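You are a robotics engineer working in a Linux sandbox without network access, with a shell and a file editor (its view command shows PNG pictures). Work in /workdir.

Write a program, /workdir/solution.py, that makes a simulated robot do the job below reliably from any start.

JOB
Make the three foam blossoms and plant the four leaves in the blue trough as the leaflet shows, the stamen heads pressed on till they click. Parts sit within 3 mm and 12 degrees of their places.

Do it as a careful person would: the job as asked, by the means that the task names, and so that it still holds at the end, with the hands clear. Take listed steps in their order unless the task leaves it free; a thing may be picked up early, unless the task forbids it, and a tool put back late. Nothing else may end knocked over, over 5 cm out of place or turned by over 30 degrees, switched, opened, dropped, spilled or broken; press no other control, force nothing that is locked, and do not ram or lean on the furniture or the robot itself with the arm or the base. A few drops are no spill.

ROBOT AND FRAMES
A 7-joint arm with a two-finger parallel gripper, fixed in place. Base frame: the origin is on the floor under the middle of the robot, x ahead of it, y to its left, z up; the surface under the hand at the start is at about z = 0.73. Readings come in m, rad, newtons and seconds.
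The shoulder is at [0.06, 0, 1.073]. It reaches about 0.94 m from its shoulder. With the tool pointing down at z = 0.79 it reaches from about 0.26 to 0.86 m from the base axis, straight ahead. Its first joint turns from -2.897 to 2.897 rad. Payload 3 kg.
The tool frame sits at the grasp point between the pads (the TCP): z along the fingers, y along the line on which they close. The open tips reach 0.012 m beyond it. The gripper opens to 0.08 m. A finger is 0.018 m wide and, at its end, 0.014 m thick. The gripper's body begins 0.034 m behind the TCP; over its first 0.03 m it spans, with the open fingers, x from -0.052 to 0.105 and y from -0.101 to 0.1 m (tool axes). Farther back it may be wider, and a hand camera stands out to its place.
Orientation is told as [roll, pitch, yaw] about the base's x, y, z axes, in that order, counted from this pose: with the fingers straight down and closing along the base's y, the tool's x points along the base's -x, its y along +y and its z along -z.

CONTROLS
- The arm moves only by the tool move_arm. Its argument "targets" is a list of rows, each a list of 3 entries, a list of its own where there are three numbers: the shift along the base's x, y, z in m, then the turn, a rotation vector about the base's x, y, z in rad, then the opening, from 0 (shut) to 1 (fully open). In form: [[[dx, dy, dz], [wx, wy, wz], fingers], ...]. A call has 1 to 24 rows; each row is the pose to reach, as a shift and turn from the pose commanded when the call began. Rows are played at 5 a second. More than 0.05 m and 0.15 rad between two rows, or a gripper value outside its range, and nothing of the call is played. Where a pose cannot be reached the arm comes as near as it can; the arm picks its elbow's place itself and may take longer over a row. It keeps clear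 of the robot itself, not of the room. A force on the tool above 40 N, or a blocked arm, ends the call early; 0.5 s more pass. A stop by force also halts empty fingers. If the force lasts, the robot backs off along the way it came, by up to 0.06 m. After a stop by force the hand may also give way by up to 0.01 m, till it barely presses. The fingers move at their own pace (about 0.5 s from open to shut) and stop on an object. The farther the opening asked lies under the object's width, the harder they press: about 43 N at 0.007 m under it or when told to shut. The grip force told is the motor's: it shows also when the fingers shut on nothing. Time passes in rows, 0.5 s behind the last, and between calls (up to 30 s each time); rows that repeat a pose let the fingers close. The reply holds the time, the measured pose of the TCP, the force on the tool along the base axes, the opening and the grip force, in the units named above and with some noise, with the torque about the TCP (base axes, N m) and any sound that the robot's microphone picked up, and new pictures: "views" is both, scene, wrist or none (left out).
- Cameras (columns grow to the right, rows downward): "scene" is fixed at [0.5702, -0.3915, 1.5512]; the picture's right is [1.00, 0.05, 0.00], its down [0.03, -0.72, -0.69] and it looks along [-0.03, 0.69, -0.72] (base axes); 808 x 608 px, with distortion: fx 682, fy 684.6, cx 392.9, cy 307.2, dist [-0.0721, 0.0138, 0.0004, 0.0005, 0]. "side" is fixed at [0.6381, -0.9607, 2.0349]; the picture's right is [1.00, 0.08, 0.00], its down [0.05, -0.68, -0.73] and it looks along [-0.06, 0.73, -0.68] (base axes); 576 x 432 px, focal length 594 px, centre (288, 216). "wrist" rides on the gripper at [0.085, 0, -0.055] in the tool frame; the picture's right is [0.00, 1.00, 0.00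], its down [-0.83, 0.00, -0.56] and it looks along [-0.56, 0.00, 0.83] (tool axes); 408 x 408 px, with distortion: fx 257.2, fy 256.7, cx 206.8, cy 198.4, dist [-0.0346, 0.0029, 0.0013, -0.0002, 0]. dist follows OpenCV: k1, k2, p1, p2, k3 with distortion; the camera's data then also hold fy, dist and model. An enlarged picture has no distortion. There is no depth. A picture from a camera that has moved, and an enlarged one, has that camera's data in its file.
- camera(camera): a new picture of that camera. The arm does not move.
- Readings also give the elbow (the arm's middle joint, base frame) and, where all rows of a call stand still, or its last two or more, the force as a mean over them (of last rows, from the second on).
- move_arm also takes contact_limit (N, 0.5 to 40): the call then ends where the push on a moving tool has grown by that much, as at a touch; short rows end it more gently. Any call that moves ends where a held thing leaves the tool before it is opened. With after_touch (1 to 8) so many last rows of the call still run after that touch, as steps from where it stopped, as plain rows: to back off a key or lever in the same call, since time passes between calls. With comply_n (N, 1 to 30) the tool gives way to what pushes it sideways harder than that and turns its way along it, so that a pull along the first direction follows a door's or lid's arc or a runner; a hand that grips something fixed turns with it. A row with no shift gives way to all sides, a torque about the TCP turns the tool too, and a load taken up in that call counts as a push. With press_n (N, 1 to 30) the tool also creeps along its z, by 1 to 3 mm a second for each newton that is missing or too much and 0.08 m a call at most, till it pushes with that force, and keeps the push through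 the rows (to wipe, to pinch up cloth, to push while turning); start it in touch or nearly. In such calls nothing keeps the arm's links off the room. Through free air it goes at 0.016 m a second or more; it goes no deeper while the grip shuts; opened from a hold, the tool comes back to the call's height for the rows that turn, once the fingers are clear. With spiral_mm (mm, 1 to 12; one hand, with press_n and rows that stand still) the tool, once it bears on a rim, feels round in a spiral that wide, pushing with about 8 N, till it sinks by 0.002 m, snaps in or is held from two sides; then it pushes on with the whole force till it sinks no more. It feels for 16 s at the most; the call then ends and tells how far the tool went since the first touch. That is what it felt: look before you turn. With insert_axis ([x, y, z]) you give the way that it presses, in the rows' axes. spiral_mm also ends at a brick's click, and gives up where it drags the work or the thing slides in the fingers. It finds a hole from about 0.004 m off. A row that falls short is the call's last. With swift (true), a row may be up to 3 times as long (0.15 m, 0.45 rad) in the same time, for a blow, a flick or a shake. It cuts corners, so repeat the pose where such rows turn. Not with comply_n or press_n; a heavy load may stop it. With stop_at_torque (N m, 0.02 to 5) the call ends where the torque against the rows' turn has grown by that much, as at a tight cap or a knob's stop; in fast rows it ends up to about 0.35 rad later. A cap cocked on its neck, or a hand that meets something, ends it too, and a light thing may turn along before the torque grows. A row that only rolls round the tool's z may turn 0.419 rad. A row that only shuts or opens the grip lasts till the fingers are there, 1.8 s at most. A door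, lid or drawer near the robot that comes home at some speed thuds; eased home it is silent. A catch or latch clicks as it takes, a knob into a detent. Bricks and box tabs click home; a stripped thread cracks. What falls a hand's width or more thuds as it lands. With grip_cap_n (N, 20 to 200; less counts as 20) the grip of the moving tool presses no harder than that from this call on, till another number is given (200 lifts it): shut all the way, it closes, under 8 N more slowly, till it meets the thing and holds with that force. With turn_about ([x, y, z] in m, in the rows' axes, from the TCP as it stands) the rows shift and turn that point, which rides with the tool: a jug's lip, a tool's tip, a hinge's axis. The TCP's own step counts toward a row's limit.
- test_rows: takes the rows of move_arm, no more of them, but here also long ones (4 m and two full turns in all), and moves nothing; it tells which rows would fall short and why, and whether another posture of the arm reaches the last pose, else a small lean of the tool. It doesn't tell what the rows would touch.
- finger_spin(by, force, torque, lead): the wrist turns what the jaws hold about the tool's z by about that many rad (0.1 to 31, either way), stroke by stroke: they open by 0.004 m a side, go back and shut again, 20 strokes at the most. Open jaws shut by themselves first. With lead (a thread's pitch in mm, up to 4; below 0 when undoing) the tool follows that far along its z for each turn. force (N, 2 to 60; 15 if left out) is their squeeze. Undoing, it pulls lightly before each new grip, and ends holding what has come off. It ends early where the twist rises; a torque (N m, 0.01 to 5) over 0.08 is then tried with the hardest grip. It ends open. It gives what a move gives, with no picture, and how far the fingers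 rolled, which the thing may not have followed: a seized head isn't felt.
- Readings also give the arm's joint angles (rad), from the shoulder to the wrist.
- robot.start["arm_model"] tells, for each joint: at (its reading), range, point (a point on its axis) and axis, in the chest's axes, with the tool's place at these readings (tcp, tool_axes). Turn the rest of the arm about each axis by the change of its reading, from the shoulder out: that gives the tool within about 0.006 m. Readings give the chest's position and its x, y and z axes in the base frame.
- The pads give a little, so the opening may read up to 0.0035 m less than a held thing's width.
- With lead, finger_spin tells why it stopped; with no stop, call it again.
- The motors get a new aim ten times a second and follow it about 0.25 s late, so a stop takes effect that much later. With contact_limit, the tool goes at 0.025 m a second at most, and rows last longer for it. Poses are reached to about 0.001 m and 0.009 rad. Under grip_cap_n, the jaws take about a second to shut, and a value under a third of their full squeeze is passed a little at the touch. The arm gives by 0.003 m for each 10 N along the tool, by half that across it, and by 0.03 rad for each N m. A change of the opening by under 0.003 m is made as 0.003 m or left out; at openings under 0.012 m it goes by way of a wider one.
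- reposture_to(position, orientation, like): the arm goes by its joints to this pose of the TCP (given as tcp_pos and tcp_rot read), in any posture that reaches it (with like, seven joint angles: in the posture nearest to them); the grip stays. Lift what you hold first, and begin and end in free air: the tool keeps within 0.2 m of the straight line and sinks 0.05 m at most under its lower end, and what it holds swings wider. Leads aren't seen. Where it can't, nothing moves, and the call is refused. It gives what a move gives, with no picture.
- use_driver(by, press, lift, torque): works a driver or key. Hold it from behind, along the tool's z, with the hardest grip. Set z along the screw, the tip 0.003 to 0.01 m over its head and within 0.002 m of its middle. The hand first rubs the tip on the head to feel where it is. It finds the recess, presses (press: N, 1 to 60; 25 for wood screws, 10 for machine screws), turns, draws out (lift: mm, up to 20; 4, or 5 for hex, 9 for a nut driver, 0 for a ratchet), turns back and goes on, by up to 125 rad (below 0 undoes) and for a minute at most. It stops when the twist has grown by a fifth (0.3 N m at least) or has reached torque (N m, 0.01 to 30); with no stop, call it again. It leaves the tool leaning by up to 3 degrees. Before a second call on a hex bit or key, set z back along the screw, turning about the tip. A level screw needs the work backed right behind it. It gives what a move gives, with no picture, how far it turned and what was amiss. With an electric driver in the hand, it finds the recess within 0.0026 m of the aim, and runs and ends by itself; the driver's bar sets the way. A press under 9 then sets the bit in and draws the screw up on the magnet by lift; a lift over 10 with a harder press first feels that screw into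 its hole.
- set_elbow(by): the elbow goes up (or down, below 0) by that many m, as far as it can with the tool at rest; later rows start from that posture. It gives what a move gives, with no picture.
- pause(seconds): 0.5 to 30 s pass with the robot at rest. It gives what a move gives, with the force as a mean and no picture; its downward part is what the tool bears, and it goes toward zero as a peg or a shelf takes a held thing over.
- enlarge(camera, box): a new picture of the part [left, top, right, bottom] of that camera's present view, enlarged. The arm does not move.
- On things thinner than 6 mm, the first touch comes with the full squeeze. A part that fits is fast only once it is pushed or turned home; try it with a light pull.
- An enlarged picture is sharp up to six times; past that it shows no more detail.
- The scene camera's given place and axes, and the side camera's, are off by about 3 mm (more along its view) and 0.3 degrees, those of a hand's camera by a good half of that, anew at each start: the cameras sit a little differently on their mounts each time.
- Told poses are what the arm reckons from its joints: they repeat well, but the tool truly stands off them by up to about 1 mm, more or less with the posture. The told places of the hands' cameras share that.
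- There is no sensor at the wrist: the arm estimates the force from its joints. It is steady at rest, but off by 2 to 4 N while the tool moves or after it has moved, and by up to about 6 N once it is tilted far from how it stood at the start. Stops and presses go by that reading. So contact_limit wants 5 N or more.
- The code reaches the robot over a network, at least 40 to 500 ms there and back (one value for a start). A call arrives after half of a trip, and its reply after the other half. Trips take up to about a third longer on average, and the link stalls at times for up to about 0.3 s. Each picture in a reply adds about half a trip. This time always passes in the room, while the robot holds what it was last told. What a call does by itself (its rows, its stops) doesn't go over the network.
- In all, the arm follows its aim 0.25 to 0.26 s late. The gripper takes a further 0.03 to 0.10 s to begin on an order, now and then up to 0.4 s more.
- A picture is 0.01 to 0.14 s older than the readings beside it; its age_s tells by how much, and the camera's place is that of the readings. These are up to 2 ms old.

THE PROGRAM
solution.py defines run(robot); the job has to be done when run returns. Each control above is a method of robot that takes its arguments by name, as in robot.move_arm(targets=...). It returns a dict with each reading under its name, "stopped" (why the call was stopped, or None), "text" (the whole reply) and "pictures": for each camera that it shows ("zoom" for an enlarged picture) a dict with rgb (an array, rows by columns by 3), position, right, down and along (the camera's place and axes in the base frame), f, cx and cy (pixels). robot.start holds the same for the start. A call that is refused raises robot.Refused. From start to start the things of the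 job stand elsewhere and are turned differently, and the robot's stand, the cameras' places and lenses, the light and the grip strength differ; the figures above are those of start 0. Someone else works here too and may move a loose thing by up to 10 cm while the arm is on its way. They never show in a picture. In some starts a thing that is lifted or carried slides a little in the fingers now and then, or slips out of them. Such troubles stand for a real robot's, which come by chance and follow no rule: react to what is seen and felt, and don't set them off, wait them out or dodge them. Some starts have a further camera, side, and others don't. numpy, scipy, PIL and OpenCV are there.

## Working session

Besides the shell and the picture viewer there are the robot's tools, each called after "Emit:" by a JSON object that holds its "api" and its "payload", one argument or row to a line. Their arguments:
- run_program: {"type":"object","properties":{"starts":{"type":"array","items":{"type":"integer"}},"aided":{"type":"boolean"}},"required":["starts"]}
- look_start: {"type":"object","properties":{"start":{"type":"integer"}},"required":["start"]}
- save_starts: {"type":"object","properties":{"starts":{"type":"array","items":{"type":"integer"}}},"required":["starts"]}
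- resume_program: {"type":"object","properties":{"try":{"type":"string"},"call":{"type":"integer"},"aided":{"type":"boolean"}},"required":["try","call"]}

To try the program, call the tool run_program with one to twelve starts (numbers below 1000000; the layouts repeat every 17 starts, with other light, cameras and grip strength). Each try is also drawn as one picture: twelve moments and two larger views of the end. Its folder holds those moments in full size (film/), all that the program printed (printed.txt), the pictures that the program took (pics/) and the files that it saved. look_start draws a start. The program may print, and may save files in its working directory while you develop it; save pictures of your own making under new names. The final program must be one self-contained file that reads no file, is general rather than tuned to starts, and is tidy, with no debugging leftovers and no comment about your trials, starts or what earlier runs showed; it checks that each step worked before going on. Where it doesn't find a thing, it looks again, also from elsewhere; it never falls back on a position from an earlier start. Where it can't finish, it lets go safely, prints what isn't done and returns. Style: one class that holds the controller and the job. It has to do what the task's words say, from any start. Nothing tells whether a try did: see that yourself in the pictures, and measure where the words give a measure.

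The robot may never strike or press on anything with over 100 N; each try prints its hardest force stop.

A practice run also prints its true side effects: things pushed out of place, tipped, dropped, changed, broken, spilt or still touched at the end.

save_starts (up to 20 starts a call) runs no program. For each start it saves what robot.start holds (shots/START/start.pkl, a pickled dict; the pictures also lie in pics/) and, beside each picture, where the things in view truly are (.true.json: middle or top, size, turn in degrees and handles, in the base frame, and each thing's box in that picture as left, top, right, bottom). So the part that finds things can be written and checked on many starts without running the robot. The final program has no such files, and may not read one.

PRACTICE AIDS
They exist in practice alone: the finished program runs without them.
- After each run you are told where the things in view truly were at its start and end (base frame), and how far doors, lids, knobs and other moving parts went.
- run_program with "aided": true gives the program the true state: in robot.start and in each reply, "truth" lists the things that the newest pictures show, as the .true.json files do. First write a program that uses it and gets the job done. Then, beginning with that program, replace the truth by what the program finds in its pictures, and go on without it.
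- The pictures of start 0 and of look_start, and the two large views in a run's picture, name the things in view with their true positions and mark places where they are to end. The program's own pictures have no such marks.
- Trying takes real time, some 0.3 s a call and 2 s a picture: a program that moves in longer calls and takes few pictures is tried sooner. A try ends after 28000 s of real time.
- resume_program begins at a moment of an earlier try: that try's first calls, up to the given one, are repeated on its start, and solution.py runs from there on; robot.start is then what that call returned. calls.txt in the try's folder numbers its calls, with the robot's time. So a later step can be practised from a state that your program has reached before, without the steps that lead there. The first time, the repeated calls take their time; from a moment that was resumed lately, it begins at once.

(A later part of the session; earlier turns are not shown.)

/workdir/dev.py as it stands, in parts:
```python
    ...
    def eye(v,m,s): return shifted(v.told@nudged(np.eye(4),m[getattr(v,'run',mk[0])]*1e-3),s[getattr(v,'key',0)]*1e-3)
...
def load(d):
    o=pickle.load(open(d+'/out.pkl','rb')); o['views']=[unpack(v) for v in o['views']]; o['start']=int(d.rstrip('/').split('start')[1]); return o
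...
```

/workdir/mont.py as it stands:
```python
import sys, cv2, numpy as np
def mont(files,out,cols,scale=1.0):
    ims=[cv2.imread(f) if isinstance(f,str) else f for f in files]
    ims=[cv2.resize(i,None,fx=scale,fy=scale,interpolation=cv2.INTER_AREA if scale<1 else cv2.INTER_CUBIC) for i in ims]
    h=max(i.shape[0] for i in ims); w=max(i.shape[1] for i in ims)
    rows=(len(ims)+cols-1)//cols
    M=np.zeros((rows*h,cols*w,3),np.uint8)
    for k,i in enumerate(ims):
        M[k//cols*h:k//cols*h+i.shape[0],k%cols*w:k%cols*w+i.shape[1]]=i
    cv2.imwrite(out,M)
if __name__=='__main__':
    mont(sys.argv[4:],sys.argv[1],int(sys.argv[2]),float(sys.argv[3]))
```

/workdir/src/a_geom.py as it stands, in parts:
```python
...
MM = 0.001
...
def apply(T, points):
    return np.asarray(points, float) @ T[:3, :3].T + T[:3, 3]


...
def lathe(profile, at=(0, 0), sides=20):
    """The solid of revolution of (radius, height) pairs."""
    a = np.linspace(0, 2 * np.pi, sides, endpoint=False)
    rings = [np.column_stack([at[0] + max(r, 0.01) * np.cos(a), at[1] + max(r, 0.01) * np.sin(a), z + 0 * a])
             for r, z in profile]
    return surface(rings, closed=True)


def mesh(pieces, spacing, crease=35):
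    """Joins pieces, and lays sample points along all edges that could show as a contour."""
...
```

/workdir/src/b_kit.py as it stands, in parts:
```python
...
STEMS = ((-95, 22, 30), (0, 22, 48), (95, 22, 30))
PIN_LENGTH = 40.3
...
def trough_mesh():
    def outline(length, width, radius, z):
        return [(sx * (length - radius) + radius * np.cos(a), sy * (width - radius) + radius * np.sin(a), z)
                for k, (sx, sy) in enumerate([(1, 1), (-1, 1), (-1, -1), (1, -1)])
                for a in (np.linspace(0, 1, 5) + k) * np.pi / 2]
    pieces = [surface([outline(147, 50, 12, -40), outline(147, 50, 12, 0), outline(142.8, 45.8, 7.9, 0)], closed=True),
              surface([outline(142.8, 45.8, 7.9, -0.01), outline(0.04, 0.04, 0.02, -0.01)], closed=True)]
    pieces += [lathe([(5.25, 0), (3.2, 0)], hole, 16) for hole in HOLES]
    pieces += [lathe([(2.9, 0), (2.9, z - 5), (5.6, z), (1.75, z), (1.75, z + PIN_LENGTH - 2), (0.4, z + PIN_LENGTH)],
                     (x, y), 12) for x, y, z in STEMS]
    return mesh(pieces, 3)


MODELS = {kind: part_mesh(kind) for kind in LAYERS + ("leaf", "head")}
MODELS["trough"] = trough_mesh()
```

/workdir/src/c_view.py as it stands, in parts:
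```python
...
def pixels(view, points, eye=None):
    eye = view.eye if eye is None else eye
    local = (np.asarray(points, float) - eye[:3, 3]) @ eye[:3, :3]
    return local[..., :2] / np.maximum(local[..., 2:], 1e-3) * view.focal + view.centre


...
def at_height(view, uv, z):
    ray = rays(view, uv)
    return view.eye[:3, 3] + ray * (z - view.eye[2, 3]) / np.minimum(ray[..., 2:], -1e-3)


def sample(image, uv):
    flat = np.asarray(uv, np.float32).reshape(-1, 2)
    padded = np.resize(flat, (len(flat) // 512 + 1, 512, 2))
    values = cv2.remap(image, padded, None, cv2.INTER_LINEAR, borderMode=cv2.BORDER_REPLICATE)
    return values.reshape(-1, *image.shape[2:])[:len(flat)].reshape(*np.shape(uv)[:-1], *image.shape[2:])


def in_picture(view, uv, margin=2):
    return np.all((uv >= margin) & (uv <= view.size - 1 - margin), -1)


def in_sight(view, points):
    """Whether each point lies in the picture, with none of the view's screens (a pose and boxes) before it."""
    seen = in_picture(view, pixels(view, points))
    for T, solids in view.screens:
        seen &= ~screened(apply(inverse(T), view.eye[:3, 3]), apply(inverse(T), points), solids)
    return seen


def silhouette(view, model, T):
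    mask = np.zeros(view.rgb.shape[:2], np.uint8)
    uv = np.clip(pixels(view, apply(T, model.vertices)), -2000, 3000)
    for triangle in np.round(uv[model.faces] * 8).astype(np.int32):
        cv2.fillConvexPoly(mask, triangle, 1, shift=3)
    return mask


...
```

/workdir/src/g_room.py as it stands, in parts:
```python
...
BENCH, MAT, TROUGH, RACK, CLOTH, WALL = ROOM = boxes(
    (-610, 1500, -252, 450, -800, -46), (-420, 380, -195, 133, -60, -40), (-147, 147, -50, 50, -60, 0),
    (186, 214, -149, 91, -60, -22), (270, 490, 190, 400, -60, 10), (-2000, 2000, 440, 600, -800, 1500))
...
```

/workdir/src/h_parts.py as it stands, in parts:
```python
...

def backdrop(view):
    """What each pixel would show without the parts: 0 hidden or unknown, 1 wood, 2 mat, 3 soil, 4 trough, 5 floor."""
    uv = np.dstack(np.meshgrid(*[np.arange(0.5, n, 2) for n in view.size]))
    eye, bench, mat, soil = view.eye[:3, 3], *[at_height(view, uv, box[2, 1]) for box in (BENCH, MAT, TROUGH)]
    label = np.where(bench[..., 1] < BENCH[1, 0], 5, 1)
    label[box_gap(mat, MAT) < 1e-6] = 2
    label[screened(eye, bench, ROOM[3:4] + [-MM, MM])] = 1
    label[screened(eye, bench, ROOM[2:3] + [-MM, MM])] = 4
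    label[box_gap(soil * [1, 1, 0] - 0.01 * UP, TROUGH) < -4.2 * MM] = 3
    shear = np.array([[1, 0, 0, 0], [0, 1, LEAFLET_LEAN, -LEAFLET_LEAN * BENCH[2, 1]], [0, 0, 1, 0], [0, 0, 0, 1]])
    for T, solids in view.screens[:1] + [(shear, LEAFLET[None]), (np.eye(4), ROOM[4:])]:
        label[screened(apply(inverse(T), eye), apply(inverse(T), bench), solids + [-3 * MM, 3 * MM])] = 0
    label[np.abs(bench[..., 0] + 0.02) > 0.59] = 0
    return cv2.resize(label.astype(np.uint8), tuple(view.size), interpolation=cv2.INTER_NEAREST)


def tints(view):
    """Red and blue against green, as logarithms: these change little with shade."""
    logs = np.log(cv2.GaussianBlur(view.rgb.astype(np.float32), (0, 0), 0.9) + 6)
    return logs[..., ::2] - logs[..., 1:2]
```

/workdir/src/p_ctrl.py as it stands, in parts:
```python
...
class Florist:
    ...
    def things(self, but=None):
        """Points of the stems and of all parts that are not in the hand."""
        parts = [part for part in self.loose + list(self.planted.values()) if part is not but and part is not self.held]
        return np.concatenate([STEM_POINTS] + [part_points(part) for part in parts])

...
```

View /workdir/v/a.png

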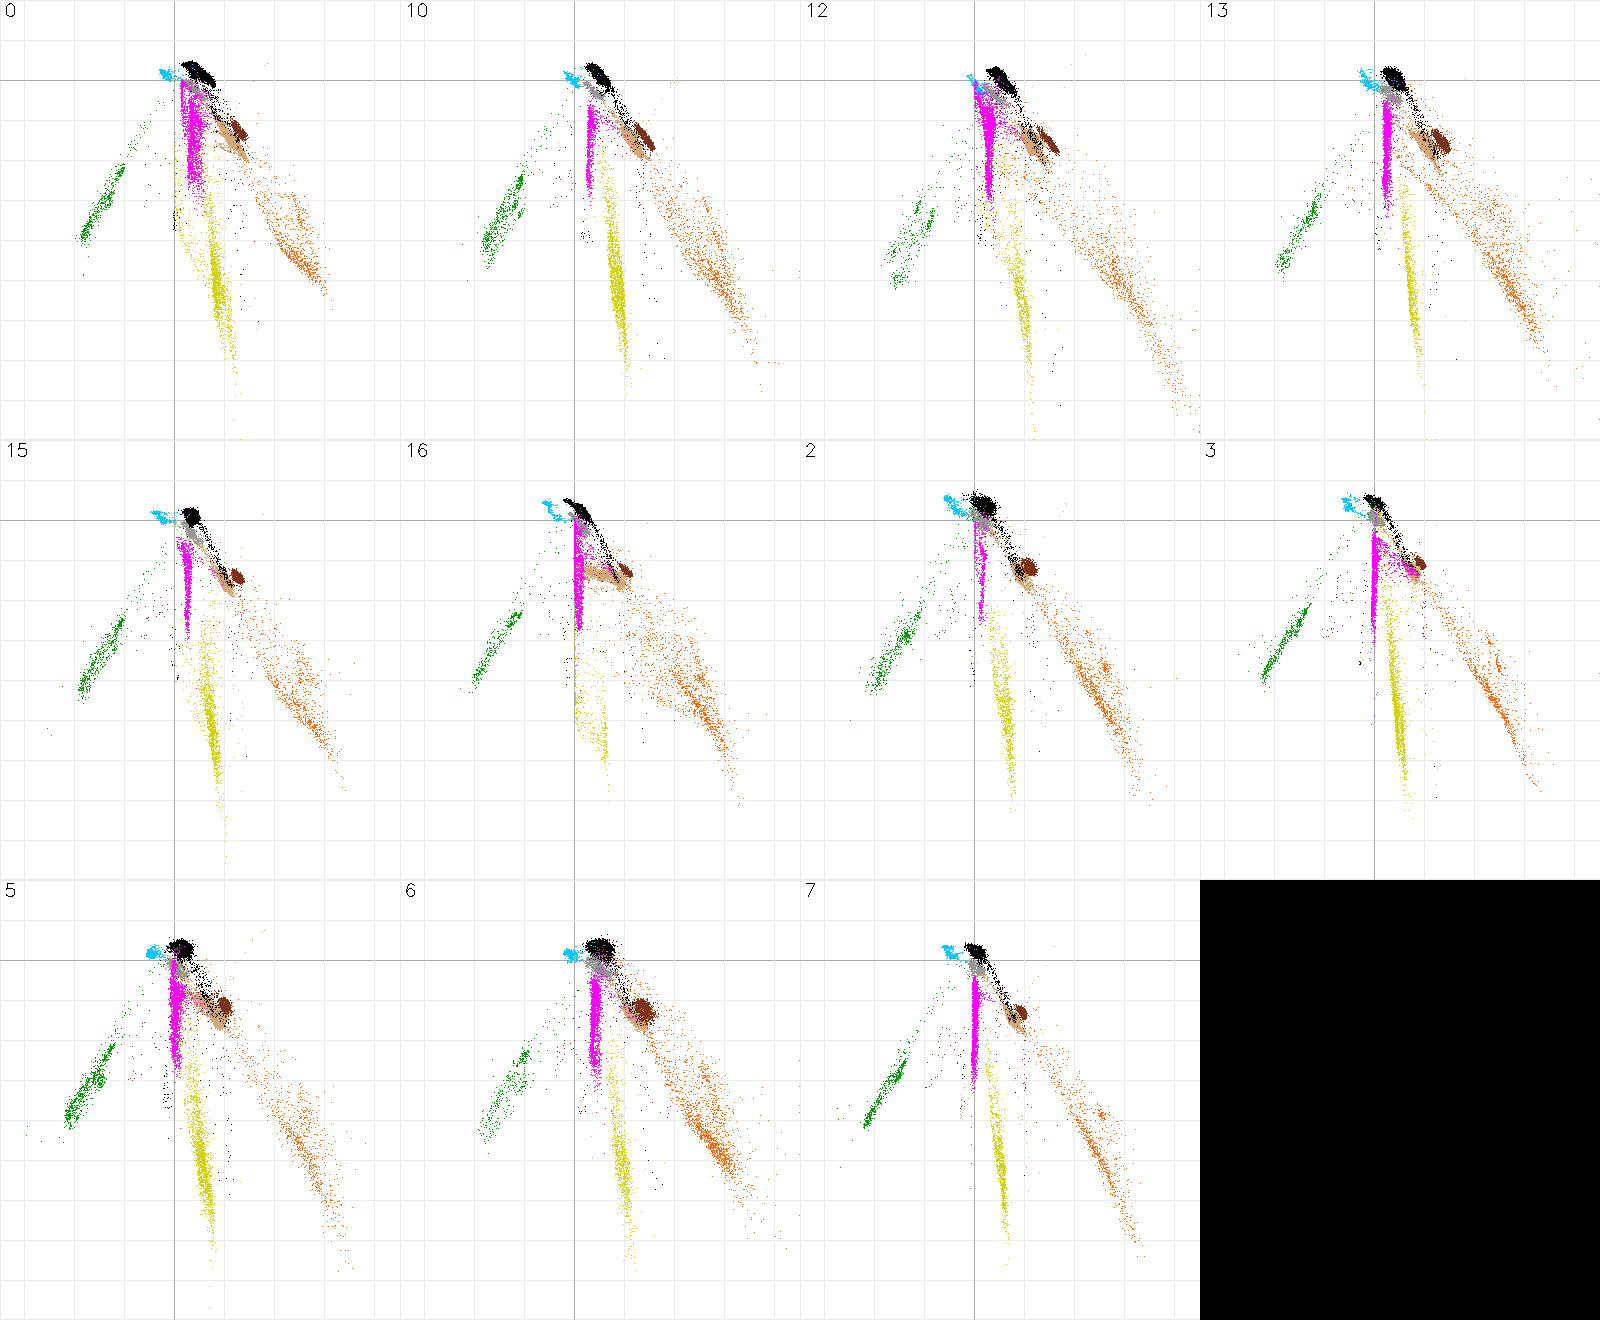

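```bash
cd /workdir; cat >> src/h_parts.py <<'E'


def foreground(view, known):
    """The pixels that differ from the backdrop, and those of which nothing can be told, as at known things."""
    label, tint, green = backdrop(view), tints(view), view.rgb[..., 1].astype(np.float32)
    grain = np.linalg.norm(at_height(view, view.centre, MAT[2, 1]) - view.eye[:3, 3]) / view.focal[0] / MM
    blind = label == 0
    for model, T in known:
        if in_picture(view, pixels(view, apply(T, model.vertices))).any():
            blind |= cv2.dilate(silhouette(view, model, T), disc(1.5 / grain)) > 0
    odd, borders = np.full(label.shape, 9.0), np.zeros(label.shape)
    for k, usual in enumerate(BACKDROP_TINTS, 1):
        plain = (label == k) & (np.linalg.norm(tint - usual, axis=2) < 0.22) & ~blind
        typical = np.median(np.vstack([tint[plain], np.tile(usual, (200, 1))]), 0)
        way = typical - usual
        share = np.clip((tint - usual) @ way / (way @ way + 1e-6), 0.6 * (np.linalg.norm(way) < 0.09), 1)
        differs = np.linalg.norm(tint - usual - share[..., None] * way, axis=2)
        if k == 2 and plain.any():
            differs[green > 2.3 * np.median(green[plain])] = 1
        near = cv2.dilate((label == k).astype(np.uint8), disc(2.5 / grain)) > 0
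        odd, borders = np.where(near, np.minimum(odd, differs), odd), borders + near
    mask = ((odd > np.where(borders > 1, 0.17, 0.12)) & ~blind).astype(np.uint8)
    mask = cv2.morphologyEx(mask, cv2.MORPH_OPEN, disc(0.7 / grain))
    return cv2.morphologyEx(mask, cv2.MORPH_CLOSE, disc(1.0 / grain)) > 0, blind


def disc(radius):
    return cv2.getStructuringElement(cv2.MORPH_ELLIPSE, (2 * max(1, int(round(radius))) + 1,) * 2)
E
sed -i 's/^def backdrop(view):/BACKDROP_TINTS = np.array([(0.2, -0.32), (0.06, 0.03), (0.23, -0.26), (-0.06, 0.04), (0.04, -0.03)])\n\n\ndef backdrop(view):/' src/h_parts.py
cat > chk4.py <<'E'
from dev import *
ims=[]
for d in sorted(glob.glob('runs/01[78]_*')):
    o=load(d)
    if o['start'] not in (0,12,16,5,6,3): continue
    for k in (0,2,4,5,7,8,9,10):
        v=o['views'][k]; t=time.time(); m,b=foreground(v,[(STEM_MODEL,np.eye(4))]); im=v.rgb[...,::-1].copy()
        im[b]=im[b]//3; im[m]=(im[m]*0.4+np.array([255,0,255])*.6).astype(np.uint8); ims.append(im)
print(time.time()-t)
mont(ims,'v/a.png',8,0.58)
E
python3 - <<'E'
s=open('src/b_kit.py').read()
s=s.replace('''    pieces += [lathe([(2.9, 0), (2.9, z - 5), (5.6, z), (1.75, z), (1.75, z + PIN_LENGTH - 2), (0.4, z + PIN_LENGTH)],
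                     (x, y), 12) for x, y, z in STEMS]
    return mesh(pieces, 3)
''','''    return mesh(pieces + stem_pieces(), 3)


def stem_pieces():
    return [lathe([(2.9, 0), (2.9, z - 5), (5.6, z), (1.75, z), (1.75, z + PIN_LENGTH - 2), (0.4, z + PIN_LENGTH)],
                  (x, y), 12) for x, y, z in STEMS]
''')
s=s.replace('MODELS["trough"] = trough_mesh()','MODELS.update(trough=trough_mesh(), stems=mesh(stem_pieces(), 1))')
open('src/b_kit.py','w').write(s)
E
sed -i "s/STEM_MODEL/MODELS['stems']/" chk4.py; python3 chk4.py
```

```text
0.28183937072753906
```

View /workdir/v/a.png

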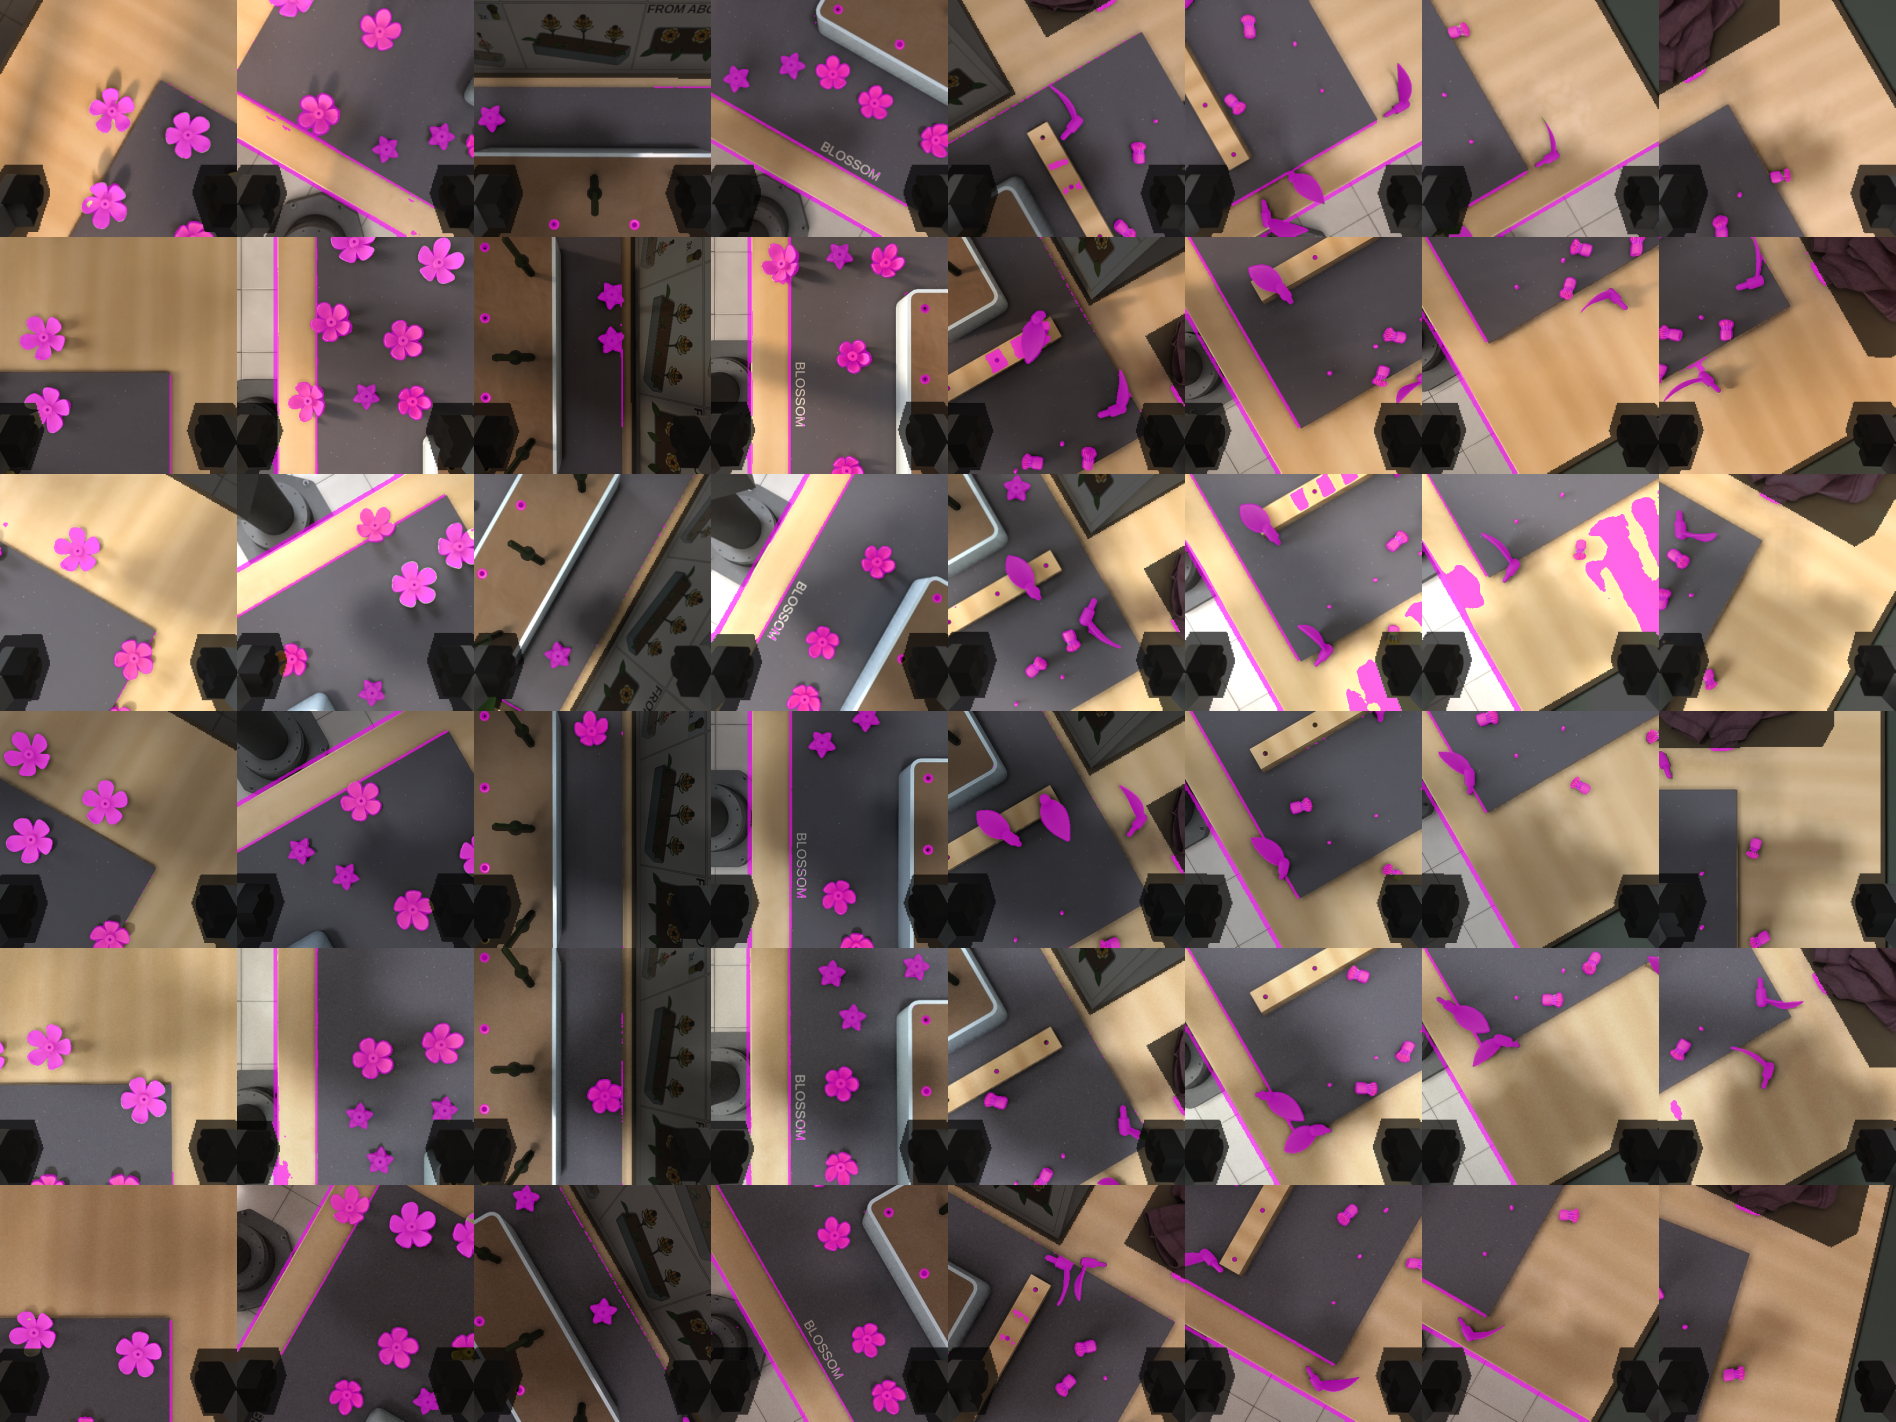

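```bash
cd /workdir; cat > chk5.py <<'E'
from dev import *
R={}
for d in sorted(glob.glob('runs/01[78]_*')):
    o=load(d)
    for nm,a,b,n in [('mat front',(-400,-192,-40),(360,-192,-40),(0,1,0)),('mat back',(-400,130,-40),(360,130,-40),(0,1,0)),('mat left',(-420,-180,-40),(-420,120,-40),(1,0,0)),('mat right',(380,-180,-40),(380,120,-40),(1,0,0)),('table front',(-550,-256,-46),(550,-256,-46),(0,1,0)),('table left',(-615,-200,-46),(-615,200,-46),(1,0,0)),('table right',(575,-200,-46),(575,200,-46),(1,0,0)),
       ('rack l',(186,-140,-22),(186,80,-22),(1,0,0)),('rack r',(214,-140,-22),(214,80,-22),(1,0,0)),('rack f',(190,-149,-22),(210,-149,-22),(0,1,0)),('rack b',(190,91,-22),(210,91,-22),(0,1,0)),('leaflet foot',(-200,150,-44),(170,150,-44),(0,1,0))]:
        P=np.linspace(a,b,40)*MM; s=np.arange(-10,10.1,.25)
        for v in o['views']:
            Q=P[:,None]+s[None,:,None]*np.array(n)*MM; ok=in_sight(v,Q).all(1)
            if ok.sum()<3: continue
            c=sample(v.lab,pixels(v,Q[ok])); g=np.linalg.norm(c[:,4:]-c[:,:-4],axis=2); R.setdefault(nm,[]).extend(s[2:-2][g.argmax(1)]+np.dot(a,n))
for k,v in R.items(): print(k,np.percentile(v,[15,50,85]),len(v))
E
python3 chk5.py
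```

```text
mat front [-190.  -189.5 -189. ] 781
mat back [129.25 129.75 130.25] 622
mat left [-423.25 -422.25 -419.  ] 687
mat right [379.   379.75 380.75] 971
table front [-261.75 -250.25 -246.5 ] 503
table left [-617.5 -617.  -616.5] 84
table right [576.25 577.25 578.  ] 272
rack l [184.9625 185.75   186.25  ] 640
rack r [213.5  214.25 214.75] 727
rack f [-149.75 -149.   -148.75] 880
rack b [89.25 89.5  89.75] 440
leaflet foot [148.5  149.25 150.25] 560
```

```bash
cd /workdir && ls -la . src && wc -l src/*.py
```

```text
.:
total 188
drwxr-xr-x  8 agent agent  4096 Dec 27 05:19 .
drwxr-xr-x 22 root  root   4096 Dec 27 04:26 ..
-rw-r--r--  1 agent agent    52 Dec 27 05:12 b.sh
-rw-r--r--  1 agent agent  3561 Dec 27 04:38 base.py
-rw-r--r--  1 agent agent   584 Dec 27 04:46 chk1.py
-rw-r--r--  1 agent agent  1252 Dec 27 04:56 chk2.py
-rw-r--r--  1 agent agent   663 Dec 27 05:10 chk3.py
-rw-r--r--  1 agent agent   431 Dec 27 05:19 chk4.py
-rw-r--r--  1 agent agent  1142 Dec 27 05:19 chk5.py
-rw-r--r--  1 agent agent   357 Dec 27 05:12 dbg.py
-rw-r--r--  1 agent agent  4500 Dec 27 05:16 dev.py
-rw-r--r--  1 agent agent  1703 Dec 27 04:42 fit2.py
-rw-r--r--  1 agent agent  2059 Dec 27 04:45 fit3.py
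-rw-r--r--  1 agent agent  2408 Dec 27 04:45 fit4.py
-rw-r--r--  1 agent agent  2267 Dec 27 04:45 fit5.py
-rw-r--r--  1 agent agent  1261 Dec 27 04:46 fit6.py
-rw-r--r--  1 agent agent  1943 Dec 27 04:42 fit_trough.py
-rw-r--r--  1 agent agent   832 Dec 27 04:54 hand1.py
-rw-r--r--  1 agent agent    46 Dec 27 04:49 last.sh
-rw-r--r--  1 agent agent   619 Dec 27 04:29 mont.py
drwxr-xr-x  2 agent agent  4096 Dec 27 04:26 pics
drwxr-xr-x 28 agent agent  4096 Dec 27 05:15 runs
-rw-r--r--  1 agent agent  3766 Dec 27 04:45 shapes.pkl
-rw-r--r--  1 agent agent  3705 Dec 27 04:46 shapes2.pkl
drwxr-xr-x 19 agent agent  4096 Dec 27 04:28 shots
-rw-r--r--  1 agent agent 39655 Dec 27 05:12 solution.py
drwxr-xr-x  2 agent agent  4096 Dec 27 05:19 src
drwxr-xr-x  3 agent agent  4096 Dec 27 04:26 start0
-rw-r--r--  1 agent agent   564 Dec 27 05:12 t1.py
-rw-r--r--  1 agent agent  1875 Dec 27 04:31 tl.py
-rw-r--r--  1 agent agent  1086 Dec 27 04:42 trough0.pkl
-rw-r--r--  1 agent agent  1103 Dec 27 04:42 trough1.pkl
-rw-r--r--  1 agent agent  2876 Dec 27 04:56 troughs.pkl
drwxr-xr-x  2 agent agent  4096 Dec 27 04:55 v
-rw-r--r--  1 agent agent  4313 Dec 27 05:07 xbase.py

src:
total 64
drwxr-xr-x 2 agent agent  4096 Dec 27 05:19 .
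drwxr-xr-x 8 agent agent  4096 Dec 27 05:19 ..
-rw-r--r-- 1 agent agent  4296 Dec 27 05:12 a_geom.py
-rw-r--r-- 1 agent agent  3756 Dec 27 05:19 b_kit.py
-rw-r--r-- 1 agent agent  4983 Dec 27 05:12 c_view.py
-rw-r--r-- 1 agent agent  2909 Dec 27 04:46 d_fit.py
-rw-r--r-- 1 agent agent  2718 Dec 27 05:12 e_find.py
-rw-r--r-- 1 agent agent  3946 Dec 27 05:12 f_arm.py
-rw-r--r-- 1 agent agent  5875 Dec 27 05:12 g_room.py
-rw-r--r-- 1 agent agent  3174 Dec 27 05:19 h_parts.py
-rw-r--r-- 1 agent agent 10210 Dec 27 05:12 p_ctrl.py
  124 src/a_geom.py
   66 src/b_kit.py
  100 src/c_view.py
   58 src/d_fit.py
   49 src/e_find.py
   68 src/f_arm.py
  121 src/g_room.py
   55 src/h_parts.py
  187 src/p_ctrl.py
  828 total
```

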